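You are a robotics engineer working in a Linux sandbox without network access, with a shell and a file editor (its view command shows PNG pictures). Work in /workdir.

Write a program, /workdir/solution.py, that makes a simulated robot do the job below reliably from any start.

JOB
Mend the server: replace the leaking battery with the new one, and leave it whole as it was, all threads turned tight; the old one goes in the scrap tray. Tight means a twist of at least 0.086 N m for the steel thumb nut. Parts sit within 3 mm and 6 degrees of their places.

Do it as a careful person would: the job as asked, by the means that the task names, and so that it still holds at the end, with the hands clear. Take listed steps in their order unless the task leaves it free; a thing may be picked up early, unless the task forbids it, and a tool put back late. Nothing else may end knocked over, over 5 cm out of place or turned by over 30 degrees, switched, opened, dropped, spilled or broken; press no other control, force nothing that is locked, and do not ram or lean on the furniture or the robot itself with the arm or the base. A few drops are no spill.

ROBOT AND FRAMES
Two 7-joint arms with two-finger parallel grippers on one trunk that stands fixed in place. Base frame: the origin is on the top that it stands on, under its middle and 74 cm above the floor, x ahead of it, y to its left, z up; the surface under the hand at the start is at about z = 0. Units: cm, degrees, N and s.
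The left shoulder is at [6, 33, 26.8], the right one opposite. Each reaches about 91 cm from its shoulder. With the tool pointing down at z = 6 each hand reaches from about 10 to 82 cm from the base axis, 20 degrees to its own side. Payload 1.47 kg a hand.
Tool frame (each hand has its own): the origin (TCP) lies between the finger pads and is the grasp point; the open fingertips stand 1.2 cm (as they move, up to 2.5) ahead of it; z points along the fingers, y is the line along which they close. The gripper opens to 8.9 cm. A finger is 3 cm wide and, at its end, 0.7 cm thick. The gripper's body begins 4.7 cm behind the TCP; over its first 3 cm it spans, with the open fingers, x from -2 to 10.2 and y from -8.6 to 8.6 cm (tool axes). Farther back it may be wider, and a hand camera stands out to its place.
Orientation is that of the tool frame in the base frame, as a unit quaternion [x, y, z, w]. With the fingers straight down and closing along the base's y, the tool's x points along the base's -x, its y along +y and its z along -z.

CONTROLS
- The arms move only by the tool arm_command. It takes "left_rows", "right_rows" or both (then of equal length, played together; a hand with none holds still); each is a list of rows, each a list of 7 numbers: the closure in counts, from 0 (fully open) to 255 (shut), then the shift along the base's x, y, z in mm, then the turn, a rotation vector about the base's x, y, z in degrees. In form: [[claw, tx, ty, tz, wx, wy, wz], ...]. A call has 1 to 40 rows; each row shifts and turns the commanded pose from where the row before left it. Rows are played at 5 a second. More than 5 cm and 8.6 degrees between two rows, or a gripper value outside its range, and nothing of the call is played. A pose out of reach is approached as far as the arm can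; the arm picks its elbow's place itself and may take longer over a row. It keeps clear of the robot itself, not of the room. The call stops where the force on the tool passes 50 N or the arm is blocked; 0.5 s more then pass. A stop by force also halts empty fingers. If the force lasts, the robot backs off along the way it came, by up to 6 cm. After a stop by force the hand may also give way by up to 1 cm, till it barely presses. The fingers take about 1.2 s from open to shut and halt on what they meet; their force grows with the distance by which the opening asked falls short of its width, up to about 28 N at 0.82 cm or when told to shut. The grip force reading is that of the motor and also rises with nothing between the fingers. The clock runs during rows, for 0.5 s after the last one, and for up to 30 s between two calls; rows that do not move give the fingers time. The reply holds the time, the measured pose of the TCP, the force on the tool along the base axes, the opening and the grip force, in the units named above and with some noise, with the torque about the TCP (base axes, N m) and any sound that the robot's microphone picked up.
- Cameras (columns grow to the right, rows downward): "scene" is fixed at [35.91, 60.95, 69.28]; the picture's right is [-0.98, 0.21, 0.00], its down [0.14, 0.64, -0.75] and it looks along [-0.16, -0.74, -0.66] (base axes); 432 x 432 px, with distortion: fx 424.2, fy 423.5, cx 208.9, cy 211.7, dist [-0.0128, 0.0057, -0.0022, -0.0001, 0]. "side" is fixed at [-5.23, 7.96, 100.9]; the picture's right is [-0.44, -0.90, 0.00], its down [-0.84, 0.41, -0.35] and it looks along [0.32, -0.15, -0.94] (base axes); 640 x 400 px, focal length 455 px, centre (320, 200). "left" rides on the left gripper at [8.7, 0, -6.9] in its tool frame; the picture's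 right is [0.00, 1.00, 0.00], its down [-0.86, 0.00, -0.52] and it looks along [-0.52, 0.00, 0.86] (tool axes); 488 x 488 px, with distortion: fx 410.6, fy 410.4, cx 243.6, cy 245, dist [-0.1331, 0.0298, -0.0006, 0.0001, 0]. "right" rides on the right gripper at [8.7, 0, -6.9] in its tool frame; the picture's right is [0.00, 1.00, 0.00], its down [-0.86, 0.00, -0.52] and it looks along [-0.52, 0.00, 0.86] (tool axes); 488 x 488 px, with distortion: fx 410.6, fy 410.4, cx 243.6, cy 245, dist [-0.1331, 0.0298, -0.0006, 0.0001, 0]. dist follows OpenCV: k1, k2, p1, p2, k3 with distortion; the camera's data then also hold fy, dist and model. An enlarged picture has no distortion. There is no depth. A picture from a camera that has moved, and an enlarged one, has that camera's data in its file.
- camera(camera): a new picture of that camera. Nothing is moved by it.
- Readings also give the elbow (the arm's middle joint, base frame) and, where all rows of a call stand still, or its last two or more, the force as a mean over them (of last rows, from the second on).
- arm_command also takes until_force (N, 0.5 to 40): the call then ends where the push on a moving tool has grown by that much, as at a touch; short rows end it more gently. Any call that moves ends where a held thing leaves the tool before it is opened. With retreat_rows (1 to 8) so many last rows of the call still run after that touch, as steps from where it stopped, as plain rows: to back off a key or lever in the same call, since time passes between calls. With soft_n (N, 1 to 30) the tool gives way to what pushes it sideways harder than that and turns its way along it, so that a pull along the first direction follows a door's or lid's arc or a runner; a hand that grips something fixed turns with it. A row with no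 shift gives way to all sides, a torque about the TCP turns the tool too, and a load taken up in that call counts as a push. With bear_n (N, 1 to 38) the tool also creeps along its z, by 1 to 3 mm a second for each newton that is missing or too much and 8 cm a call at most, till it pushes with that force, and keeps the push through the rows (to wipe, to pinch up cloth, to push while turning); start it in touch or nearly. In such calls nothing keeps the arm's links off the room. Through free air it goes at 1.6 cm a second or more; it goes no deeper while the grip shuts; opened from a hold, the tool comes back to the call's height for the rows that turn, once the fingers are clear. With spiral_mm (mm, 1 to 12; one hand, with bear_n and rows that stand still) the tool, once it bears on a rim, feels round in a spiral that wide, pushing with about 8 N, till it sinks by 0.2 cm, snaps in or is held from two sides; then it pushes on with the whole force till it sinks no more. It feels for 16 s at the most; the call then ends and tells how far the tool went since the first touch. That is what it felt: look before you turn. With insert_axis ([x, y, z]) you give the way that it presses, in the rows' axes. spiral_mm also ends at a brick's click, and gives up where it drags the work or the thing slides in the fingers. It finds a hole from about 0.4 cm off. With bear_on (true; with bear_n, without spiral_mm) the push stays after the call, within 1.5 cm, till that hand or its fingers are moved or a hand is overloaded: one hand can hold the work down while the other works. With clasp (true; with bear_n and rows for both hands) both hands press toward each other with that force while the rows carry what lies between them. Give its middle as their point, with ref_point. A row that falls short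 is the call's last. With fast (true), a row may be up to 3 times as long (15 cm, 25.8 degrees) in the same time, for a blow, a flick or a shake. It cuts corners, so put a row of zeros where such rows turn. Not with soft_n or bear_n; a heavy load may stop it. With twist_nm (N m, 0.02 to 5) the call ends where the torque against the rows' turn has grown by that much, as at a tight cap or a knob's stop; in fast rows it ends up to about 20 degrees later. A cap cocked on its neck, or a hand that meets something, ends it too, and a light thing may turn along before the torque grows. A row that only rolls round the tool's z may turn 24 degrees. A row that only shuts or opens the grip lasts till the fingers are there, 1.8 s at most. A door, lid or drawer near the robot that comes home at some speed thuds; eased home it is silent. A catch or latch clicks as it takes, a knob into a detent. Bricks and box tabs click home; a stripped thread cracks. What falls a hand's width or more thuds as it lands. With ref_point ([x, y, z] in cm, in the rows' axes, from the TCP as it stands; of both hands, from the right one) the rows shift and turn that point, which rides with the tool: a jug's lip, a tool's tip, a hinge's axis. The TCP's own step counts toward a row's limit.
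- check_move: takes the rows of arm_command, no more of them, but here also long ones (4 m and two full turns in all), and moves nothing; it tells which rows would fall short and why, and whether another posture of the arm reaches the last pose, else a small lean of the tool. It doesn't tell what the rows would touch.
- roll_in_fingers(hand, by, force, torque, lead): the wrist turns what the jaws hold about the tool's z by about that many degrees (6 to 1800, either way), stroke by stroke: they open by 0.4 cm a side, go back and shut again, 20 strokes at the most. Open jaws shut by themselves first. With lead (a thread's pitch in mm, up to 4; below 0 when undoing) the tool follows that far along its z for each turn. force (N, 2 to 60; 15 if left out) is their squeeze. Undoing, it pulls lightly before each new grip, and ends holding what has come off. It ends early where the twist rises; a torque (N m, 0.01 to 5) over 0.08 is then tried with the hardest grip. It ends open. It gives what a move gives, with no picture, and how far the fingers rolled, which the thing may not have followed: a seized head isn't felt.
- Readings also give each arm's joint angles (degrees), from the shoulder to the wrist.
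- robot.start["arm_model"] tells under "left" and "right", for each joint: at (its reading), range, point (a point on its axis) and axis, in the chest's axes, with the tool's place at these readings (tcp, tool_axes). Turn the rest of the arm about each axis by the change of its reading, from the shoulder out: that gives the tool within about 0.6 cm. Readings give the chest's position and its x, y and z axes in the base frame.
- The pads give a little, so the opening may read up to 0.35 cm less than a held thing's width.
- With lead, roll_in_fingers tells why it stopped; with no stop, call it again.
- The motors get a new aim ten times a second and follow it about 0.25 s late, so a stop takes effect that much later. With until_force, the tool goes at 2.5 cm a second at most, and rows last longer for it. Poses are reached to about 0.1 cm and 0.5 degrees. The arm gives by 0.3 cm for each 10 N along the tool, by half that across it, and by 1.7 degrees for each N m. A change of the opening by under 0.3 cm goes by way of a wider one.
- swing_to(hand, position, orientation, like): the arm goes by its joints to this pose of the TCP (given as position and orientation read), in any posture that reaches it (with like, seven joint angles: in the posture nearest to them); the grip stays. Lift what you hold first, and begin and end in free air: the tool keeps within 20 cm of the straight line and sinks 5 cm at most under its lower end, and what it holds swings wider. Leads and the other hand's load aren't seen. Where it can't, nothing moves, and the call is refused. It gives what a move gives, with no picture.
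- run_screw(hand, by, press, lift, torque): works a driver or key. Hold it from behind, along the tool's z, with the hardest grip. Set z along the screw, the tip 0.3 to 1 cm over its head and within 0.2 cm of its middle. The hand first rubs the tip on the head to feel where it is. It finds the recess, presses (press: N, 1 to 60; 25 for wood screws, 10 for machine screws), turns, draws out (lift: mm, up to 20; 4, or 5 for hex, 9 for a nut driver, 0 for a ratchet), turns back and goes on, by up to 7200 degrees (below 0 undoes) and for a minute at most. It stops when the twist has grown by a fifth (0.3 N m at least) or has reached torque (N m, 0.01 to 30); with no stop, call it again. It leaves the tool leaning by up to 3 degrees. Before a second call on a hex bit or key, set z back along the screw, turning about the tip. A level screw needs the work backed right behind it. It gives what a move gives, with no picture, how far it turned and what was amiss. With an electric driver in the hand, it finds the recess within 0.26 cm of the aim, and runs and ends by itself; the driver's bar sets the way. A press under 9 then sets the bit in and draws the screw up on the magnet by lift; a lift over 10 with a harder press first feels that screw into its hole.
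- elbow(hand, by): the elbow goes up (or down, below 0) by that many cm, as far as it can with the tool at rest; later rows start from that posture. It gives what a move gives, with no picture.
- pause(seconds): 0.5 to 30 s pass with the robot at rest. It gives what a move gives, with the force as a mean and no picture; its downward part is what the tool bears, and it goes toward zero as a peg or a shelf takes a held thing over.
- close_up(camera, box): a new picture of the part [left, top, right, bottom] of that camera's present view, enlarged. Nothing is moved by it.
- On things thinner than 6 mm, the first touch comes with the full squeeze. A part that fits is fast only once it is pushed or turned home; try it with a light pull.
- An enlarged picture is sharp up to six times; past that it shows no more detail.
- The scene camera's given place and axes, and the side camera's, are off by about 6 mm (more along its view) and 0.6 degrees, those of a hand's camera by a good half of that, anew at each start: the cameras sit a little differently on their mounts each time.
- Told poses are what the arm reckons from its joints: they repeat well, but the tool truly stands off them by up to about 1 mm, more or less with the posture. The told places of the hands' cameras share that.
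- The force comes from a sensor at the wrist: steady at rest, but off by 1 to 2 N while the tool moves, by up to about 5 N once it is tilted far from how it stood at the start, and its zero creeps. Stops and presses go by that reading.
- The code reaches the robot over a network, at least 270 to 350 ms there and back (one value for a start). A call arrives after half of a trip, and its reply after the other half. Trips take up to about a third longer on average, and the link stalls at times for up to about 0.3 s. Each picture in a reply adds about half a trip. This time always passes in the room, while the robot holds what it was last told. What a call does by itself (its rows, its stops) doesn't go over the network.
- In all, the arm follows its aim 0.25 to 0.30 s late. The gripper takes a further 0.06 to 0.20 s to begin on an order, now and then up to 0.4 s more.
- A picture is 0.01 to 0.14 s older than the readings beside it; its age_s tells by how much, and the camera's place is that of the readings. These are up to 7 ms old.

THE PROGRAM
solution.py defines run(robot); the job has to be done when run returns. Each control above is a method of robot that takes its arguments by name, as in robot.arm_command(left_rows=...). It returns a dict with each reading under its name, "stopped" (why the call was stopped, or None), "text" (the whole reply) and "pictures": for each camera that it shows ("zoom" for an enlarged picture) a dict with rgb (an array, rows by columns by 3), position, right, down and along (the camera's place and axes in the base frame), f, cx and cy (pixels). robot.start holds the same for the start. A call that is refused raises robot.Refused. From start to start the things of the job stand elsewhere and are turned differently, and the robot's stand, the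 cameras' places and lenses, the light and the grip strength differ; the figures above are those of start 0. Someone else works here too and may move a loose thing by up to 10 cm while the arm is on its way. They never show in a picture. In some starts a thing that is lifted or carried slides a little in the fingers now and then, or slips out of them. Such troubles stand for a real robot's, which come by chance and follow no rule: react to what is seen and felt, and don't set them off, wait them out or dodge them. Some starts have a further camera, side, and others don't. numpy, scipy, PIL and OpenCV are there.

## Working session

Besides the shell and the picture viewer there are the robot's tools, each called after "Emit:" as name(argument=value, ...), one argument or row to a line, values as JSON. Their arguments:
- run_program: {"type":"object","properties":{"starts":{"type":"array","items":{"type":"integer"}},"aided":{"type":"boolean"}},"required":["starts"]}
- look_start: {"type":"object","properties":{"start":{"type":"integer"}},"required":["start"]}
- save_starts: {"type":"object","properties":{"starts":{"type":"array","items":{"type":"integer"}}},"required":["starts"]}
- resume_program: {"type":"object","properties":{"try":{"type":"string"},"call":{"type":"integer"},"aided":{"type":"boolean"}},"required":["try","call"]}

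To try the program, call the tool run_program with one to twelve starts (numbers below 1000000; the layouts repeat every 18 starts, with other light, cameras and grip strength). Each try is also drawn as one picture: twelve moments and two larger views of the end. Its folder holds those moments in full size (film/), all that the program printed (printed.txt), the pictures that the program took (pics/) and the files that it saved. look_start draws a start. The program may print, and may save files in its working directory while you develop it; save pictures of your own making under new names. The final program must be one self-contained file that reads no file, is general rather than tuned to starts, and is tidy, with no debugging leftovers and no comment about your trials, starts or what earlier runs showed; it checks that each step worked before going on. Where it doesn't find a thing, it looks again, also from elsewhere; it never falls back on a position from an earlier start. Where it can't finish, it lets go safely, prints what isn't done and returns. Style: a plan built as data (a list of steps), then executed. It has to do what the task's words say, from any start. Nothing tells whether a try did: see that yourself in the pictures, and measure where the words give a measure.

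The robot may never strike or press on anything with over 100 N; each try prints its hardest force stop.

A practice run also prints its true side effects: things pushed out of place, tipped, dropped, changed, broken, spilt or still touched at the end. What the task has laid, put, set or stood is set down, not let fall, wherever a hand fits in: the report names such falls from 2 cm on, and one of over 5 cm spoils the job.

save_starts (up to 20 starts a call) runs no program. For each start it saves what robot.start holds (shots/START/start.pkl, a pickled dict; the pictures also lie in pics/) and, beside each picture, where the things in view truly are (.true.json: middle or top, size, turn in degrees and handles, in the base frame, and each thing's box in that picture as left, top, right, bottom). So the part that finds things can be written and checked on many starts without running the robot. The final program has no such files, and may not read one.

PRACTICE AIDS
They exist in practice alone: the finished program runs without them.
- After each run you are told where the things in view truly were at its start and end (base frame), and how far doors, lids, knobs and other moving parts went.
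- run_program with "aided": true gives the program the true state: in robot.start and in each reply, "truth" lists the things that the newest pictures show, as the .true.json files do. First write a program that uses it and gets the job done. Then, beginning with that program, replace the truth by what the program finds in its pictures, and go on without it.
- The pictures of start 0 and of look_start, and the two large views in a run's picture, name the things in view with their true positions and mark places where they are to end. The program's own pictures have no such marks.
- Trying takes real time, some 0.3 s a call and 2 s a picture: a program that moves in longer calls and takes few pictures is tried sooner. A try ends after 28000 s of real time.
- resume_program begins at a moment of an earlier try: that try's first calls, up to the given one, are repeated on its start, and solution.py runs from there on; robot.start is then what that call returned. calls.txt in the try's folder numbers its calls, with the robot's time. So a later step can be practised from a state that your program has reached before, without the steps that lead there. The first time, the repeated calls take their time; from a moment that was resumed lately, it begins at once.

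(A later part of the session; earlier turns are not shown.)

View /workdir/view/a.png

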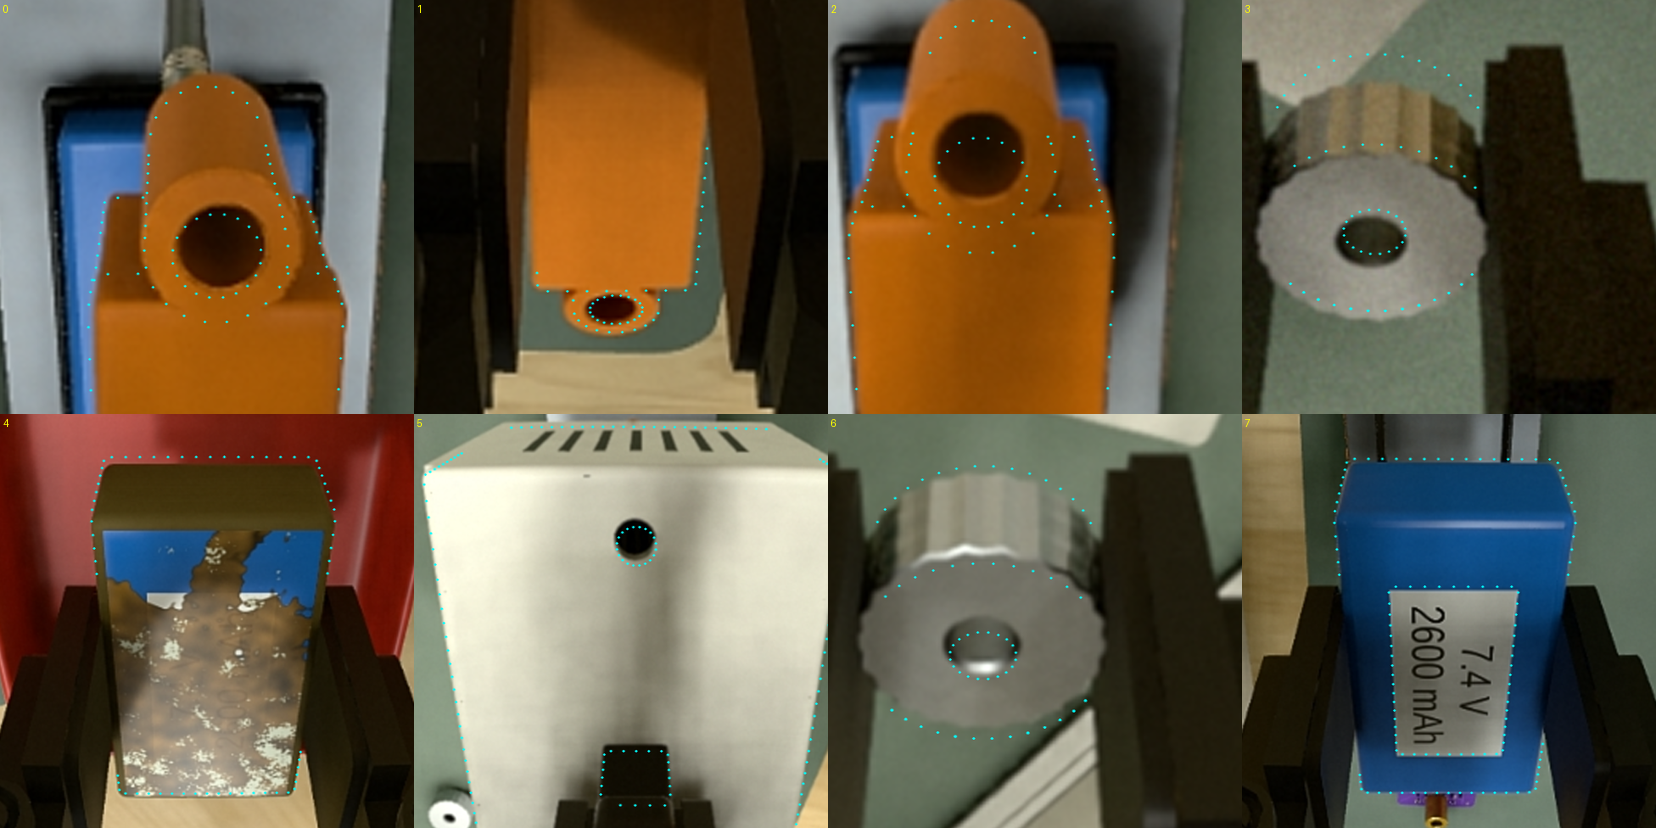

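```bash
cd /workdir/dev; ls; wc -l src/*; cat mk.sh; cat src/0_head.py src/1_geom.py src/2_shapes.py
```

```text
cal14.pkl
ed.py
kin.py
lg.sh
lib0.py
mk.sh
mont.py
old
rp.py
sh.sh
shim.py
sol.py
src
t1.py
t10.py
t11.py
t2.py
t3.py
t4.py
t5.py
t6.py
t7.py
t8.py
t9.py
tz.py
util.py
v0.py
   24 src/0_head.py
   91 src/1_geom.py
  193 src/2_shapes.py
  232 src/3_see.py
  308 src/4_arm.py
  639 src/5_job.py
 1487 total
#!/bin/bash
cd /workdir/dev
cat src/*.py > sol.py
if [ "$1" = final ]; then cp sol.py ../solution.py; else (cat sol.py shim.py; echo "_STOP='$1'") > ../solution.py; fi
python -m pyflakes sol.py 2>/dev/null; python -c "import sol" && wc -l sol.py
"""Replace the leaking battery of the server and build the server up again.

The server is a stack of parts on two rods, held down by two thumb nuts. Things are found by
their colours and then measured by laying their outlines on the hand cameras' pictures. PLAN, at
the end of this file, lists the steps; each one checks its result and is tried again if it fails.
Lengths are in cm and angles in degrees; a pose is a 4 x 4 matrix.
"""
import itertools
from collections import namedtuple
from functools import cached_property

import cv2
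import numpy as np
from numpy.linalg import inv, norm
from scipy import ndimage
from scipy.spatial.transform import Rotation

UP = np.array([0.0, 0.0, 1.0])


class Setback(Exception):
    """A step did not work out and has to be tried again."""


# ---------------------------------------------------------------------------- geometry

def frame(rotation=None, origin=(0, 0, 0)):
    pose = np.eye(4)
    pose[:3, 3] = origin
    if rotation is not None:
        pose[:3, :3] = rotation
    return pose


def shift(x=0.0, y=0.0, z=0.0):
    return frame(origin=(x, y, z))


def twist(step):
    """The pose for a shift and a rotation vector, six numbers in all."""
    return frame(cv2.Rodrigues(np.radians(np.asarray(step[3:], float)))[0], step[:3])


def untwist(pose):
    return np.r_[pose[:3, 3], Rotation.from_matrix(pose[:3, :3]).as_rotvec(degrees=True)]


def upright(x, y, z, yaw):
    """A level pose, or a stack of them if arrays are given."""
    cos, sin = np.cos(np.radians(yaw)), np.sin(np.radians(yaw))
    cells = np.broadcast_arrays(cos, -sin, 0, x, sin, cos, 0, y, 0, 0, 1, z, 0, 0, 0, 1)
    return np.stack(cells, -1).reshape(*cells[0].shape, 4, 4)


def spin(yaw):
    return upright(0, 0, 0, yaw)


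def hanging(x, y, z, yaw):
    """The tool with its fingers straight down and its camera toward yaw."""
    return upright(x, y, z, yaw) @ np.diag([1.0, -1.0, -1.0, 1.0])


def apply(poses, points):
    """The points as moved by a pose, or by each of a stack of poses."""
    return np.asarray(points, float) @ poses[..., :3, :3].swapaxes(-1, -2) + poses[..., None, :3, 3]


def yaw_of(poses):
    return np.degrees(np.arctan2(poses[..., 1, 0], poses[..., 0, 0]))


def wrap(angle):
    return (angle + 180) % 360 - 180


def at_height(pose, z):
    return shift(z=z - pose[2, 3]) @ pose


def gap(a, b):
    """Shift and rotation vector, in base axes, that lead from pose a to pose b."""
    return untwist(frame(b[:3, :3] @ a[:3, :3].T, b[:3, 3] - a[:3, 3]))


def stepped(pose, step):
    return frame(twist(step)[:3, :3] @ pose[:3, :3], pose[:3, 3] + step[:3])


def near(a, b, distance, angle):
    step = gap(a, b)
    return norm(step[:3]) <= distance and norm(step[3:]) <= angle


def span(low, high, pitch):
    return np.linspace(low, high, int(np.ceil(abs(high - low) / pitch - 1e-6)) + 1)


def around(reach, pitch):
    count = int(np.ceil(reach / pitch - 1e-6))
    return np.arange(-count, count + 1) * pitch


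def grid(*axes):
    return np.stack(np.meshgrid(*axes, indexing="ij"), -1).reshape(-1, len(axes)).astype(float)


def sample(image, pixels):
    """The image's values at pixels of any shape, zero outside of it."""
    flat = pixels.reshape(-1, 2).astype(np.float32)
    padded = np.r_[flat, np.zeros((1024 - len(flat) % 1024, 2), np.float32)].reshape(-1, 1024, 2)
    values = cv2.remap(image, padded, None, cv2.INTER_LINEAR).reshape(-1, *image.shape[2:])
    return values[:len(flat)].reshape(pixels.shape[:-1] + image.shape[2:])


# ---------------------------------------------------------------------------- the things

ROD_X = 5.5
ROD_TOP = 8.7
THREAD_LEAD = 0.08
THREAD_LENGTH = 0.49
THREAD_ANGLE = THREAD_LENGTH / THREAD_LEAD * 360
EDGE_PITCH = 0.25


class Prism:
    """An upright convex prism. One without height is a mark on a surface, such as a hole."""

    def __init__(self, outline, low, high, weight=1.0):
        self.outline, self.low, self.high, self.weight = np.array(outline, float), low, high, weight
        self.corners = np.array([(*corner, z) for corner in self.outline for z in (low, high)])
        sides = np.roll(self.outline, -1, 0) - self.outline
        lengths = norm(sides, axis=1)
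        along = np.c_[sides / lengths[:, None], np.zeros(len(sides))]
        out = np.cross(along, UP)
        self.normals = np.r_[out, [UP, -UP]]
        self.offsets = np.r_[(out[:, :2] * self.outline).sum(1), high, -low]
        rims = [(high, UP), (low, -UP)] if high > low else [(high, UP)]
        edges = []
        for i, corner in enumerate(self.outline):
            count = int(np.ceil(lengths[i] / EDGE_PITCH))
            share = weight * np.sqrt(lengths[i] / count / EDGE_PITCH)
            for (z, cap), t in itertools.product(rims, (np.arange(count) + 0.5) / count):
                edges.append([*(corner + t * sides[i]), z, *along[i], *cap,
                              *(out[i] if high > low else -cap), share])
            count = int((high - low) / EDGE_PITCH + 0.3)
            for t in (np.arange(count) + 0.5) / max(count, 1):
                edges.append([*corner, low + t * (high - low), *UP, *out[i - 1], *out[i], weight])
        # Each row: a point on an edge, its direction, the normals of its two faces, a weight.
        self.edges = np.array(edges if weight else []).reshape(-1, 13)

    def moved(self, offset):
        return Prism(self.outline + offset[:2], self.low + offset[2], self.high + offset[2],
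                     self.weight)

    def hides(self, points, eye):
        """Which of the points lie behind this prism, as seen from the eye."""
        if self.high <= self.low:
            return np.zeros(len(points), bool)
        room = self.offsets - 0.02 - points @ self.normals.T
        rate = (eye - points) @ self.normals.T
        reach = room / np.where(np.abs(rate) < 1e-9, 1e-9, rate)
        enter = np.where(rate <= -1e-9, reach, 0).max(1).clip(0)
        leave = np.where(rate > -1e-9, reach, 1).min(1).clip(None, 1)
        return enter < leave


def slab(length, width, low, high, x=0.0, y=0.0, weight=1.0):
    corners = np.array([(-1, -1), (1, -1), (1, 1), (-1, 1)]) * (length / 2, width / 2)
    return Prism(corners + (x, y), low, high, weight)


def post(radius, low, high, x=0.0, weight=1.0):
    angles = np.linspace(0, 2 * np.pi, 20, endpoint=False)
    return Prism(radius * np.c_[np.cos(angles), np.sin(angles)] + (x, 0), low, high, weight)


def at_rods(radius, low, high, weight=1.0):
    return [post(radius, low, high, x, weight) for x in (-ROD_X, ROD_X)]


def field(length, width, z, hole=(0, 0), x=0.0, y=0.0):
    """Points that fill a level rectangle but for a hole in its middle."""
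    pitch = min(0.4, length / 6)
    points = grid(span(-length / 2, length / 2, pitch), span(-width / 2, width / 2, pitch), [z])
    return points[(2 * np.abs(points[:, :2]) >= hole).any(1)] + (x, y, 0)


def fingertip(opening):
    """How far the fingertips stand ahead of the TCP."""
    return np.sqrt(5.5 ** 2 - (opening / 2 - 0.9) ** 2) - 3.0


class Kind:
    """The build of a thing, in a frame at the middle of its underside.

    patches are (colour, points) pairs to find it by. The fingers close on the given width with
    their tips at the point hold, at one of the given turns. On its way down into the server it
    first meets its guides at the height entry over its seat.
    """

    def __init__(self, prisms, patches, width=0.0, hold=(0, 0, 0), turns=(0, 180), entry=0.0):
        self.prisms, self.patches, self.width, self.entry = prisms, patches, width, entry
        self.grips = [hanging(*hold[:2], hold[2] + fingertip(width), turn) for turn in turns]
        self.round = len(self.grips) > 2
        self.size = np.ptp(np.concatenate([prism.corners for prism in prisms]), axis=0)
        self.footprint = grid(*(span(-side / 2, side / 2, 1.0) for side in self.size[:2]), [0])


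BASE = Kind(
    [slab(13.2, 6.4, 0.9, 1), slab(13.2, 6.4, 0, 0.9, weight=0.2),
     *at_rods(0.25, 1, 8.3), *at_rods(0.14, 8.55, ROD_TOP),
     *(slab(7.6, 0.2, 1, 1.65, y=y) for y in (-2.05, 2.05)),
     *(slab(0.2, 4.3, 1, 1.65, x=x) for x in (-3.7, 3.7))],
    [("grey", field(12.6, 5.8, 1, (8.2, 4.9))), ("dark", field(7.5, 4.2, 1.4, (7.3, 4))),
     ("not grey", field(15.6, 8.8, 1, (14, 7.2)))])
OLD_BATTERY = Kind(
    [slab(7, 3.7, 0, 1.88)],
    [("blue", field(0.8, 3, 1.9, (9, 1.4), x=2.8)), ("brown", field(4.6, 3, 1.9, x=-0.8)),
     ("not blue", field(9, 5.7, 1.9, (8, 4.7)))],
    width=3.7, hold=(0, 0, 0.95), entry=0.7)
NEW_BATTERY = Kind(
    [slab(7, 3.7, 0, 1.88), slab(4.3, 2.12, 1.9, 1.9)],
    [("blue", field(6.4, 3.1, 1.9, (4.9, 2.7))), ("pale", field(3.6, 1.4, 1.9)),
     ("not blue", field(9, 5.7, 1.9, (8, 4.7)))],
    width=3.7, hold=(0, 0, 0.95), entry=0.7)
CLAMP = Kind(
    [slab(10.2, 1.8, 2.1, 2.8), *at_rods(0.5, 0, 2.8, 0.5), *at_rods(0.31, 2.8, 2.8),
     *(slab(0.6, 1.8, 0, 2.1, x=x, weight=0.3) for x in (-4.7, 4.7))],
    [("orange", field(11, 1.2, 2.8)), ("not orange", field(14, 4, 2.8, (12.8, 2.8)))],
    width=1.8, hold=(0, 0, 2.05), entry=7.7)
MAIN_BOARD = Kind(
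    [slab(12.2, 5.6, 0.4, 0.56), *at_rods(0.54, 0, 2.2), *at_rods(0.31, 2.2, 2.2),
     slab(2.95, 3, 0.56, 2, y=0.8, weight=0.5),
     *(slab(1.5, 1.7, 0.56, 1.9, x=x, y=-1.95, weight=0.5) for x in (-3, -1.2, 2.65))],
    [("green", field(11.6, 5, 0.56, (8.2, 9))), ("green", field(8, 2.6, 0.56, (4, 9), y=1.2)),
     ("not green", field(14.6, 8, 0.56, (13, 6.4)))],
    width=3.0, hold=(0, 0.8, 0.8), turns=(-90, 90), entry=4.9)
DRIVE_BOARD = Kind(
    [slab(12.2, 4, 0.2, 0.36), *at_rods(0.54, 0, 1.6), *at_rods(0.31, 1.6, 1.6),
     slab(7.2, 2.2, 0.36, 1.33)],
    [("purple", field(11.6, 3.4, 0.36, (7.8, 2.9))), ("dark", field(6.6, 1.6, 1.3)),
     ("not purple", field(14.6, 6.4, 0.36, (13, 4.8)))],
    width=2.2, hold=(0, 0, 0.5), entry=2.7)
COVER = Kind(
    [slab(13.2, 6.4, 0, 6.8), slab(3.94, 1.16, 8.75, 9.48), *at_rods(0.31, 6.8, 6.8),
     *(slab(0.55, 1.16, 6.8, 8.75, x=x, weight=0.5) for x in (-1.45, 1.45))],
    [("pale", field(12.4, 5.6, 6.8, (6, 3.6))), ("dark", field(3.2, 0.5, 9.3)),
     ("not pale", field(16, 9.2, 6.8, (14.2, 7.4)))],
    width=1.2, hold=(0, 0, 7.8), entry=1.1)
NUT = Kind(
    [post(1.08, 0, 1.3, weight=0.4), post(1.08, 1.3, 1.3), post(0.29, 1.3, 1.3)],
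    [("grey", field(1.4, 1.4, 1.3, (0.9, 0.9))), ("dim", field(0.2, 0.2, 1.3)),
     ("not grey", field(3.6, 3.6, 1.3, (2.8, 2.8)))],
    width=2.15, hold=(0, 0, 0.32), turns=range(0, 360, 45), entry=0.9)
TRAY = Kind(
    [slab(12.7, 9.7, 0, 2.9), slab(12.1, 9.1, 2.9, 2.9, weight=0.2)],
    [("red", field(12.2, 9.2, 2.9, (8, 5))), ("not red", field(16, 13, 2.9, (14, 11)))])

# Patches that tell front from back: window and stripe, the side without ports, the longer line.
FRONT_MARKS = {
    COVER: [("dark", grid(span(-3.8, 3.8, 0.4), [-3.2], span(3.6, 4.6, 0.3))),
            ("orange", grid(span(-2, 2, 0.2), [-3.2], (1.6, 1.7, 1.8)))],
    MAIN_BOARD: [("green", field(6.2, 1.0, 1.9, (5, 9), y=1.6))],
    NEW_BATTERY: [("dim", grid([*span(-1.7, -1.1, 0.06), *span(1.1, 1.7, 0.06)],
                               span(-0.65, -0.25, 0.1), [1.9]))],
}


class Part:
    """A thing of the job. While it sits in the server, its pose follows the server's."""

    def __init__(self, name, kind, seat=None):
        self.name, self.kind, self.seat = name, kind, seat
        self.seated = [prism.moved(seat[:3, 3]) for prism in kind.prisms] if seat is not None else []
        self.place, self.host, self.stack = None, None, []
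        self.lost, self.examined, self.undone = False, False, 0.0

    @property
    def pose(self):
        if self.host:
            return self.host.pose @ self.seat @ shift(z=self.undone)
        return self.place

    @property
    def prisms(self):
        return self.kind.prisms + [prism for part in self.stack for prism in part.seated]

    @property
    def height(self):
        return max(prism.high for prism in self.prisms)

    @property
    def face(self):
        """The kind of the part that shows from above, and its pose in this thing's frame."""
        wide = [part for part in self.stack if part.kind.size[0] > 2 * ROD_X]
        return (wide[-1].kind, wide[-1].seat) if wide else (self.kind, np.eye(4))

    def join(self, host):
        self.host = host
        host.stack.append(self)

    def leave(self):
        if self.host:
            self.host.stack.remove(self)
            self.place, self.host, self.examined = self.pose, None, True
```

```bash
cd /workdir/dev; cat src/3_see.py
```

```text
# ---------------------------------------------------------------------------- seeing

FAINT_EDGE = 0.05
ON_BENCH = (1, 1, 0.03, 0.1, 0.1, 5)
IN_FINGERS = (0.03, 0.03, 0.003, 0.1, 0.03, 0.4)
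LEVEL = (1, 1, 1, 0.1, 0.1, 5)
MOUNT_SLACK = (0.4, 0.4, 0.4, 0.4, 0.4, 0.4)

# Colours by greenness, warmth and lightness, all three on a log scale.
COLOURS = {
    "mat": lambda g, w, light: (abs(g - 0.16) < 0.08) & (abs(w - 0.03) < 0.1) & (light > 3.7),
    "wood": lambda g, w, light: (abs(g - 0.115) < 0.065) & (abs(w - 0.31) < 0.15) & (light > 4.2),
    "pale": lambda g, w, light: (abs(g - 0.02) < 0.055) & (abs(w - 0.03) < 0.11) & (light > 4.75),
    "grey": lambda g, w, light: (abs(g - 0.02) < 0.055) & (abs(w - 0.03) < 0.11) & (light > 4.1),
    "dark": lambda g, w, light: light < 4.45,
    "dim": lambda g, w, light: cv2.morphologyEx(light, cv2.MORPH_BLACKHAT, np.ones((21, 21))) > 0.1,
    "purple": lambda g, w, light: (g < -0.07) & (w < 0.08),
    "green": lambda g, w, light: (g > 0.21) & (w < 0.05) & (w > -g),
    "orange": lambda g, w, light: (w > 0.18) & (g < 0.55 * w * w) & (g > -0.28 * w),
    "brown": lambda g, w, light: (w > 0.14) & (g > 0),
    "red": lambda g, w, light: (w > 0.22) & (g < -0.22 * w),
    "blue": lambda g, w, light: (w < -0.11) & (abs(g) < -0.55 * w),
}


class View:
    """One picture with its camera. Screens are clouds of points round what hides a part of it."""

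    def __init__(self, picture, mount=np.eye(4)):
        self.rgb = np.asarray(picture["rgb"], np.float32)
        axes = np.array([picture["right"], picture["down"], picture["along"]], float).T
        self.told = frame(Rotation.from_matrix(axes).as_matrix(), picture["position"])
        self.mount = mount
        self.focal = np.array([picture["f"], picture.get("fy", picture["f"])], float)
        self.centre = np.array([picture["cx"], picture["cy"]], float)
        self.lens = np.array(picture.get("dist", np.zeros(5)), float)
        self.clear = np.pad(np.ones(np.subtract(self.rgb.shape[:2], 6), np.float32), 3)

    @property
    def pose(self):
        return self.told @ self.mount

    @cached_property
    def tone(self):
        return np.log(cv2.GaussianBlur(self.rgb, (0, 0), 0.7) + 60)

    @cached_property
    def grain(self):
        """At each pixel, the normal of the edge there with its angle doubled; zero off edges."""
        dx, dy = (cv2.Sobel(self.tone, -1, *order) / 8 for order in ((1, 0), (0, 1)))
        doubled = np.dstack([(dx * dx - dy * dy).sum(2), 2 * (dx * dy).sum(2)])
        strength = (dx * dx + dy * dy).sum(2, keepdims=True)
        return cv2.GaussianBlur(doubled / (strength + FAINT_EDGE ** 2), (0, 0), 1.2)

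    def colour(self, name):
        if name.startswith("not "):
            return 1 - self.colour(name[4:])
        red, green, blue = cv2.split(np.log(cv2.GaussianBlur(self.rgb, (0, 0), 1.2) + 10))
        mask = COLOURS[name](green - (red + blue) / 2, (red - blue) / 2, (red + green + blue) / 3)
        return mask.astype(np.float32)

    def project(self, points, pose=None):
        pose = self.pose if pose is None else pose
        local = (points - pose[:3, 3]) @ pose[:3, :3]
        depth = np.maximum(local[..., 2], 1e-3)
        x, y = (local[..., 0] / depth).clip(-9, 9), (local[..., 1] / depth).clip(-9, 9)
        k1, k2, p1, p2, k3 = self.lens
        r2 = np.minimum(x * x + y * y, 1.2)
        radial = 1 + r2 * (k1 + r2 * (k2 + r2 * k3))
        bent = np.stack([x * radial + 2 * p1 * x * y + p2 * (r2 + 2 * x * x),
                         y * radial + 2 * p2 * x * y + p1 * (r2 + 2 * y * y)], -1)
        return self.centre + self.focal * bent

    def mask(self, corners, margin):
        """Rule out the pixels covered by a convex body right in front of the camera."""
        hull = cv2.convexHull(self.project(corners).round().astype(np.int32))
        cv2.fillConvexPoly(self.clear, hull, 0)
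        cv2.polylines(self.clear, [hull], True, 0, 2 * margin)

    def shows(self, points, bodies=()):
        """Which points are in the picture and behind none of the (pose, prisms) pairs."""
        shown = sample(self.clear, self.project(points)) > 0.99
        for pose, prisms in bodies:
            local, eye = apply(inv(pose), points), (inv(pose) @ self.pose)[:3, 3]
            for prism in prisms:
                shown[shown] = ~prism.hides(local[shown], eye)
        return shown

    def outline(self, pose, prisms, others=()):
        """Points on a shape's outlines (in its frame), their weights, pixels and normals."""
        edges = np.concatenate([prism.edges for prism in prisms])
        sight = (inv(pose) @ self.pose)[:3, 3] - edges[:, :3]
        sight /= norm(sight, axis=1)[:, None]
        turning = (sight * edges[:, 6:9]).sum(1) * (sight * edges[:, 9:12]).sum(1) < 0
        edges = edges[turning & (np.abs((sight * edges[:, 3:6]).sum(1)) < 0.96)]
        edges = edges[self.shows(apply(pose, edges[:, :3]), [(pose, prisms), *others])]
        pixels = self.project(apply(pose, edges[:, :3]))
        along = self.project(apply(pose, edges[:, :3] + 0.01 * edges[:, 3:6])) - pixels
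        along /= norm(along, axis=1)[:, None] + 1e-12
        return edges[:, :3], edges[:, 12], pixels, along[:, ::-1] * (1, -1)

    def nearest_edges(self, pixels, normals, reach):
        """For each pixel, the likeliest edge along its normal, and how clear that edge is."""
        offsets = around(reach + 1.5, 0.5)
        line = pixels[:, None] + offsets[:, None] * normals[:, None]
        line = line.clip(2, np.array(self.rgb.shape[1::-1]) - 3.0)
        sideways = (normals[:, ::-1] * (1, -1))[:, None]
        profile = sum(sample(self.tone, line + step * sideways) for step in (-1.3, 0, 1.3)) / 3
        slope = norm(profile[:, 2:] - profile[:, :-2], axis=2)
        before, here, after, offsets = slope[:, :-2], slope[:, 1:-1], slope[:, 2:], offsets[2:-2]
        clarity = ((here >= before) & (here > after)) * here ** 2 / (here ** 2 + FAINT_EDGE ** 2)
        best = (clarity * here ** 0.3 * np.exp(-1.5 * (offsets / reach) ** 2)).argmax(1)
        at = np.arange(len(best)), best
        bend = np.minimum(before[at] - 2 * here[at] + after[at], -1e-9)
        offset = offsets[best] + (0.25 * (before[at] - after[at]) / bend).clip(-0.25, 0.25)
        return pixels + offset[:, None] * normals, clarity[at]


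def sightings(views, thing, centre, radius):
    """Upright poses near the centre at which the views show the thing's colours, best first."""
    kind, seat = thing.face
    pitch = min(0.5, kind.size[0] / 12)
    steps = around(radius + kind.size[0], pitch)
    plane = grid(steps + centre[0], steps + centre[1], [seat[2, 3]]).reshape(len(steps), -1, 3)
    charts = []
    for colour, points in kind.patches:
        hits, looks = 0, 1e-3
        for view in views:
            layers = np.dstack([view.colour(colour) * view.clear, view.clear])
            seen = sample(layers, view.project(plane + UP * points[0, 2]))
            hits, looks = hits + seen[..., 0], looks + seen[..., 1]
        charts.append(hits / looks)
    best, best_yaw = np.zeros(plane.shape[:2]), np.zeros(plane.shape[:2])
    for yaw in [0] if kind.round else range(0, 360, 6):
        score = 1
        for chart, (_, points) in zip(charts, kind.patches):
            cells = np.round(apply(spin(yaw), points)[:, :2] / pitch).astype(int)
            half = np.abs(cells).max()
            kernel = np.zeros((2 * half + 1, 2 * half + 1), np.float32)
            np.add.at(kernel, tuple((cells + half).T), 1 / len(cells))
            score = score * cv2.filter2D(chart, -1, kernel, borderType=cv2.BORDER_CONSTANT)
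        best_yaw[score > best] = yaw
        best = np.maximum(best, score)
    peaks = np.argwhere((best == ndimage.maximum_filter(best, 13)) & (best > 0.06))
    peaks = sorted(map(tuple, peaks), key=lambda cell: -best[cell])
    return [upright(*plane[cell][:2], 0, best_yaw[cell]) for cell in peaks]


def best_trial(views, prisms, pose, trials, others=()):
    """Of some trial poses close to the given one, that which has most edges under its outlines."""
    trials, score = np.array(trials), 0
    for view in views:
        points, weights, _, normals = view.outline(pose, prisms, others)
        x, y = normals.T
        grain = sample(view.grain, view.project(apply(trials, points)))
        score = score + (grain * np.c_[x * x - y * y, 2 * x * y]).sum(2) @ weights
    return trials[score.argmax()]


def fit(views, prisms, pose, slack, others=(), pivot=np.eye(4), reaches=(5, 4, 3, 2, 2)):
    """Lay a shape's outlines on the edges in the views; gives its pose and the share that agrees.

    slack is how far each of the six freedoms about the pivot may stray. With six more numbers,
    the mount of the views' camera is solved for as well.
    """
    home, unpivot, slack = pose @ pivot, inv(pivot), np.array(slack, float)
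    state = np.r_[np.zeros(6), untwist(views[0].mount)][:len(slack)]

    def placed(trial):
        for view in views if len(trial) > 6 else ():
            view.mount = twist(trial[6:])
        return home @ twist(trial[:6]) @ unpivot

    def misses(trial_pose):
        return np.concatenate([((view.project(apply(trial_pose, points)) - found) * normals).sum(1)
                               for view, points, found, normals in matches])

    for reach in reaches:
        matches, weights, clarity = [], [], []
        for view in views:
            points, weight, pixels, normals = view.outline(pose, prisms, others)
            found, clear = view.nearest_edges(pixels, normals, reach)
            matches.append((view, points, found, normals))
            weights, clarity = np.r_[weights, weight], np.r_[clarity, clear]
        if len(weights) < 20:
            return pose, 0.0
        miss = misses(pose)
        rates = np.array([misses(placed(state + nudge)) - miss
                          for nudge in np.eye(len(state)) * 1e-3]).T / 1e-3
        change = np.zeros(len(state))
        for tolerance in (0.6 * reach, 0.4 * reach, 0.3 * reach, 0.3 * reach):
            trust = weights * clarity / (1 + ((miss + rates @ change) / tolerance) ** 2) ** 2
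            change = -np.linalg.solve(rates.T * trust @ rates + np.diag(slack ** -2.0),
                                      rates.T @ (trust * miss) + state / slack ** 2)
        state = state + change
        pose = placed(state)
    agreement = np.sqrt(clarity) * np.exp(-((miss + rates @ change) / 1.3) ** 2)
    bearing = weights * rates[:, :2].T ** 2
    return pose, (bearing @ agreement / bearing.sum(1)).min()


def match(views, thing, pose, reach, slack=ON_BENCH):
    """The exact pose of a thing that stands about there, and the share of it that agrees."""
    pitch = 3.5 * min(norm(view.pose[:3, 3] - pose[:3, 3]) / view.focal[0] for view in views)
    turns = [0] if thing.kind.round else around(6, np.degrees(2 * pitch / thing.kind.size[0]))
    nudges = grid(around(reach, pitch), around(reach, pitch), [0], turns)
    pose = upright(*pose[:2, 3], 0, yaw_of(pose))
    pose = best_trial(views, thing.prisms, pose, pose @ upright(*nudges.T))
    return fit(views, thing.prisms, pose, slack)


def colour_share(views, thing, pose, patch, unseen):
    """How much of a patch on a thing at this pose has its colour; unseen if it is out of sight."""
    colour, points = patch
    points, bodies = apply(pose @ thing.face[1], points), [(pose, thing.prisms)]
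    seen = np.concatenate([sample(view.colour(colour), view.project(points[view.shows(points, bodies)]))
                           for view in views])
    return seen.mean() if len(seen) > len(points) / 6 else unseen


def likeness(views, thing, pose):
    return colour_share(views, thing, pose, thing.face[0].patches[0], 0.0)


def settle_facing(views, thing):
    """Tell front from back in close views of a thing, unless that is known already."""
    if not thing.examined:
        thing.place = max(thing.place, thing.place @ spin(180), key=lambda pose: sum(
            colour_share(views, thing, pose, mark, 0.35) for mark in FRONT_MARKS.get(thing.face[0], ())))
        thing.examined = True
```

```bash
cd /workdir/dev; cat src/4_arm.py
```

```text
# ---------------------------------------------------------------------------- moving

WIDE_OPEN = 8.9
HIGH = 33.0
EASY_REACH = 42.0
MAX_ROWS = 40
TOUCH = 3.0
UPPER_ARM, FOREARM = 29.8, 35.1
WRIST_OUT, WRIST_UP = 7.6, -2.1
PARKED = np.array([15, -5, 0, 50, 0, 40, 0])


def finger_corners(opening):
    """Corners of convex pieces that enclose the fingers, in the tool's frame."""
    tip, inner = fingertip(opening), opening / 2
    levels = [grid((-half, half), (inner, inner + thickness), [tip - back])
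              for half, thickness, back in ((1.3, 0.8, 0), (1.6, 1.6, 3.5), (1.8, 3.2, 6))]
    return [np.r_[lower, upper] * (1, side, 1)
            for side in (-1, 1) for lower, upper in zip(levels, levels[1:])]


def hand_points(opening):
    """Points on the underside of the fingers, the gripper's body and the camera."""
    body = grid(span(-3, 3, 3), span(-opening / 2 - 4.2, opening / 2 + 4.2, 3), [-4.5])
    return np.concatenate([*finger_corners(opening), body, grid((5.5, 8, 10.5), (-2, 0, 2), [-4.7])])


class Arm:
    """One arm: its readings, the pose it was last sent to (aim), and what its fingers hold."""

    def __init__(self, robot, side):
        self.robot, self.side = robot, side
        self.model = {key: np.array(value) for key, value in robot.start["arm_model"][side].items()}
        self.chest = shift(*robot.start["chest position"])
        self.base = apply(self.chest, self.model["point"])[0, :2]
        self.inward = -np.sign(self.base[1])
        self.read(robot.start)
        self.aim, self.sightings = self.tool, 1
        self.camera = inv(self.tool) @ View(robot.start["pictures"][side]).told
        self.mount, self.calibrated = np.eye(4), False
        self.closure, self.parked = 0, False
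        self.load, self.held = None, None

    def read(self, reply):
        def reading(name):
            return np.array(reply[f"{self.side}_{name}"], float)

        self.tool = frame(Rotation.from_quat(reading("orientation")).as_matrix(), reading("position"))
        self.joints, self.opening = reading("joint angles"), float(reading("gripper_width"))
        self.force, self.torque = reading("contact_force"), reading("torque")
        return reply

    def forward(self, joints):
        """The tool's pose at these joint angles, and the joints' places and axes."""
        pose, places, axes = self.chest, [], []
        for point, axis, angle in zip(self.model["point"], self.model["axis"],
                                      joints - self.model["at"]):
            places.append(apply(pose, [point])[0])
            axes.append(pose[:3, :3] @ axis)
            pose = pose @ twist([*point, *axis / norm(axis) * angle]) @ shift(*-point)
        tool = pose @ frame(self.model["tool_axes"].T, self.model["tcp"])
        return tool, np.array(places), np.array(axes)

    def posture(self, pose, joints):
        """Joint angles near the given ones that reach the pose, with the forearm's roll kept."""
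        joints = np.array(joints, float)
        for _ in range(60):
            tool, places, axes = self.forward(joints)
            miss = gap(tool, pose) * np.repeat([1, np.radians(20)], 3)
            rates = np.r_[np.cross(axes, tool[:3, 3] - places).T, 20 * axes.T]
            rates[:, 4] = 0
            change = np.degrees(rates.T @ np.linalg.solve(rates @ rates.T + 0.5 * np.eye(6), miss))
            joints += change / max(1, np.abs(change).max() / 10)
        return joints

    def swing(self, pose, joints):
        reply = self.read(self.robot.swing_to(
            hand=self.side, position=pose[:3, 3].tolist(), like=[float(a) for a in joints],
            orientation=Rotation.from_matrix(pose[:3, :3]).as_quat().tolist()))
        self.aim, self.sightings, self.parked = self.tool, 1, False
        if reply["stopped"]:
            raise Setback(f"the {self.side} arm met something")

    def park(self):
        """Raise the arm out of the other one's way."""
        if not self.parked:
            self.swing(self.forward(PARKED)[0], PARKED)
            self.parked = True

    def rows(self, poses):
        steps = map(gap, [self.aim, *poses], poses)
        return {f"{self.side}_rows": [[self.closure, *np.r_[10 * step[:3], step[3:]].round(4).tolist()]
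                                      for step in steps]}

    def play(self, poses, **stops):
        """Pass through the poses, one to a row; True if one of the given stops ended it."""
        for first in range(0, len(poses), MAX_ROWS):
            batch = poses[first:first + MAX_ROWS]
            reply = self.read(self.robot.arm_command(**self.rows(batch), **stops))
            short = not reply["stopped"] and not near(self.tool, batch[-1], 1.5, 8)
            if reply["stopped"] or short or "out of reach" in reply["text"]:
                self.aim, self.sightings = self.tool, 1
            else:
                self.aim = batch[-1]
            if self.load:
                self.load.place = self.tool @ self.held
                if self.opening < self.load.kind.width / 2:
                    part, self.load = self.load, None
                    part.lost, part.examined = True, False
                    raise Setback(f"the {part.name} slipped out of the fingers")
            if short or reply["stopped"] and not stops:
                raise Setback(f"the {self.side} arm did not get there")
            if reply["stopped"]:
                return True
        return False

    def line(self, *poses, pace=3.5):
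        """Poses, a row apart, along straight lines from the aim through the given ones."""
        path = []
        for start, end in zip([self.aim, *poses], poses):
            step = gap(start, end)
            count = int(max(norm(step[:3]) / pace, norm(step[3:]) / 8.2)) + 1
            path += [stepped(start, step * (i + 1) / count) for i in range(count)]
        return path

    def go(self, *poses, pace=3.5, **stops):
        return self.play(self.line(*poses, pace=pace), **stops)

    def settle(self, pose):
        """Come to rest at a pose in free air, learning where the arm is truly being sent."""
        for _ in range(3):
            self.go(pose, pose, pace=1.5)
            miss = gap(self.aim, self.tool)
            self.sightings += 1
            self.aim = stepped(self.aim, miss / min(self.sightings, 3))
            if norm(miss[:2]) < 0.06 and norm(miss[3:]) < 0.4:
                break
        self.go(pose)

    def roll(self, opening, angle, rise=0.0, **stops):
        """Set the fingers, then turn the tool about its own axis, anticlockwise from above."""
        self.set_fingers(opening)
        turns = shift(z=rise) @ self.aim @ spin(-span(0, angle, 23.9))
        return self.play([self.aim, *turns], **stops)

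    def feel_round(self, radius):
        """Spiral out and in again with a light push, so that the load slips into its guides."""
        angles = np.radians(span(0, 1440, 45))
        radii = np.interp(angles, angles[[0, -6, -1]], (0, radius, 0))
        poses = upright(radii * np.cos(angles), radii * np.sin(angles), 0, 0) @ self.aim
        self.read(self.robot.arm_command(**self.rows(list(poses)), bear_n=TOUCH + 1))
        self.aim, self.sightings = self.tool, 1
        self.play([self.aim])

    def set_fingers(self, opening):
        """The opening for the rows to come."""
        self.closure = int(np.clip(round((8.98 - opening) / 0.0355), 0, 255)) if opening else 255

    def fingers(self, opening):
        self.set_fingers(opening)
        self.play([self.aim])

    def reaches(self, path):
        path = path[:-1][::len(path) // MAX_ROWS + 1] + path[-1:]
        return "fall short" not in self.robot.check_move(**self.rows(path[-MAX_ROWS:]))["text"]

    def picture(self):
        """A view from the hand's camera with the fingers ruled out."""
        view = View(self.robot.camera(camera=self.side)["pictures"][self.side], self.mount)
        self.tool = view.told @ inv(self.camera)
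        for corners in finger_corners(self.opening):
            view.mask(apply(self.tool, corners), 3 if self.calibrated else 20)
        return view


class Stance:
    """An arm with its wrist one way round: plain reaches far, flipped reaches close to its base.

    flip is 0 for the plain wrist, and 1 or -1 for the way the forearm is rolled to flip it. A pose
    is given by its radius and bearing from the arm's base, its height, and the turn of the hand
    from the middle of the wrist's range.
    """

    def __init__(self, arm, flip):
        self.arm, self.flip, self.flipped = arm, flip, flip != 0
        self.nearest, self.turning_radius = (14.0, 24.0) if flip else (23.5, 30.5)
        self.balks = []

    def polar(self, poses):
        x, y = poses[..., 0, 3] - self.arm.base[0], poses[..., 1, 3] - self.arm.base[1]
        bearing = np.degrees(np.arctan2(y, x))
        turn = wrap(yaw_of(poses) - bearing - 180 * self.flipped)
        return np.hypot(x, y), bearing, poses[..., 2, 3], turn

    def pose(self, radius, bearing, height, turn):
        return (upright(*self.arm.base, 0, bearing)
                @ hanging(radius, 0, height, turn + 180 * self.flipped))

    @property
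    def gate(self):
        """A pose high over the middle of the bench, where the arm has room to change posture."""
        return self.pose(37 if self.flipped else EASY_REACH, 45 * self.arm.inward, HIGH, 0)

    def swing(self, pose):
        """Take up this stance at the pose, with the elbow up."""
        shoulder = self.polar(pose)[1] * self.arm.inward
        flip = self.flip
        guess = ([shoulder - 15 * flip, 15, 25 * flip, 80, 165 * flip, -85, 0] if flip
                 else [shoulder, 0, 0, 100, 0, 80, 0])
        self.arm.swing(pose, self.arm.posture(pose, guess))

    def strain(self, poses, right_limit):
        """Zero for poses that the arm reaches with ease, infinite for those out of its reach."""
        radius, bearing, height, turn = self.polar(poses)
        out = radius + (WRIST_OUT if self.flipped else -WRIST_OUT)
        up = WRIST_UP + np.array([height, np.full_like(height, HIGH)])
        stretch, bearing = np.hypot(out, up), np.radians(bearing)
        bend = (UPPER_ARM ** 2 + stretch ** 2 - FOREARM ** 2) / (2 * UPPER_ARM * stretch)
        elbow = UPPER_ARM * np.cos(np.arctan2(up, out) + np.arccos(np.clip(bend, -1, 1)))
        sway = 28 if self.flipped else np.maximum(0.3 * elbow, -1.5 * elbow)
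        elbow_y = self.arm.base[1] + np.maximum(elbow * np.sin(bearing) - sway, -28).min(0)
        heading = np.stack([np.cos(bearing), np.sin(bearing)], -1)
        past_trunk = self.arm.base + heading * np.clip(-heading @ self.arm.base, 0, out)[..., None]
        hand = apply(poses, [(0, 0, 0), self.arm.camera[:3, 3]])[..., :2]
        from_own, from_other = (norm(hand - self.arm.base * (1, side), axis=-1).min(-1) for side in (1, -1))
        shoulder_left = 3 * radius - 15 + self.flip * self.arm.inward * np.degrees(bearing)
        margins = np.array([(radius - self.nearest) / 5, (62.5 - stretch[0]) / 6, (156 - abs(turn)) / 25,
                            (elbow_y - right_limit) / 2, (norm(past_trunk, axis=-1) - 10) / 4,
                            (from_own - 12) / 3, (from_other - 13) / 4, shoulder_left / 25])
        strain = np.where(margins.min(0) < 0, np.inf, ((1 - margins).clip(0) ** 2).sum(0))
        for balk in self.balks:
            alike = ((norm(poses[..., :2, 3] - balk[:2, 3], axis=-1) < 4)
                     & (abs(wrap(yaw_of(poses) - yaw_of(balk))) < 30))
            strain = strain + 10 * alike
        return strain

    def route(self, start, end):
        """Poses at height zero that lead from one place to another, round the arm's own base."""
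        first, last = np.array(self.polar(start)), np.array(self.polar(end))
        turning = abs(last[3] - first[3])
        least = max(min(first[0], last[0], EASY_REACH), self.turning_radius if turning > 25 else 0)
        length = norm(end[:2, 3] - start[:2, 3])
        count = int(max(length / 3, abs((last - first)[[1, 3]].sum()) / 8)) + 1
        _, bearings, _, turns = np.linspace(first, last, count + 1).T
        radii = norm(np.linspace(start[:2, 3], end[:2, 3], count + 1) - self.arm.base, axis=1)
        path = self.pose(np.maximum(radii, least), bearings, 0, turns)
        return np.array([at_height(start, 0), *path, at_height(end, 0)])


class Bench:
    """How high the things that are no part of the job may stand over each square cm of the bench.

    A column is free from the lowest level up at which a camera has looked through it at bare bench.
    """

    CORNER, CELLS, LEVELS = np.array([-15, -100]), (96, 181), np.array([0, 2, 4, 7, 10, 14, 18, 23])
    UNSEEN = 28.0

    def __init__(self, arms):
        self.places = grid(*map(np.arange, self.CELLS)).reshape(*self.CELLS, 2) + self.CORNER
        self.heights = np.full(self.CELLS, self.UNSEEN)
        self.mat = np.zeros(self.CELLS, bool)
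        self.trunk = 14.0 * (norm(self.places / (7, 10), axis=2) < 1)
        self.columns = 40.0 * sum(norm(self.places - arm.base, axis=2) < 5.5 for arm in arms)

    def carve(self, view):
        mat = view.colour("mat")
        bare = cv2.blur(np.dstack([np.maximum(mat, view.colour("wood")), mat])
                        * view.clear[..., None], (9, 9))
        for level in self.LEVELS:
            pixels = view.project(np.dstack([self.places, np.full(self.CELLS, level)]))
            free = sample(bare, pixels) > 0.85
            self.heights[free[..., 0] & (self.heights > level)] = level
            if level == 0:
                self.mat |= free[..., 1]

    def under(self, thing, margin):
        local = (self.places - thing.pose[:2, 3]) @ thing.pose[:2, :2]
        return (np.abs(local) < thing.kind.size[:2] / 2 + margin).all(2)

    def is_open(self, pose):
        """Whether there is bare bench round a place."""
        return (self.heights[norm(self.places - pose[:2, 3], axis=2) < 12] == 0).sum() > 130

    def relief(self, things):
        """The heights with the given things added."""
        return np.max([self.heights, self.trunk,
                       *(thing.height * self.under(thing, 0.5) for thing in things)], axis=0)

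    def lookup(self, chart, points):
        cells = np.round(points[..., :2] - self.CORNER).astype(int).clip(0, np.subtract(self.CELLS, 1))
        return chart[cells[..., 0], cells[..., 1]]

    def overlap(self, relief, poses, points, margin):
        """How deep the points dip into the relief, widened by the margin, at each pose."""
        points = apply(poses, points)
        widened = ndimage.maximum_filter(relief, 2 * margin + 1)
        return (self.lookup(widened, points) - points[..., 2]).max(-1)

    @property
    def right_limit(self):
        """The y up to which an elbow is surely clear of the wall at the bench's right end."""
        ahead, ys = abs(self.places[:, 0, 0] - 30) < 15, self.places[0, :, 1]
        bench_end = ys[(self.heights[ahead] == 0).mean(0) > 0.6].min(initial=0)
        mat_end = ys[self.mat[ahead].mean(0) > 0.3].min(initial=0)
        return min(max(bench_end + 12, mat_end - 12), -35.5)
```

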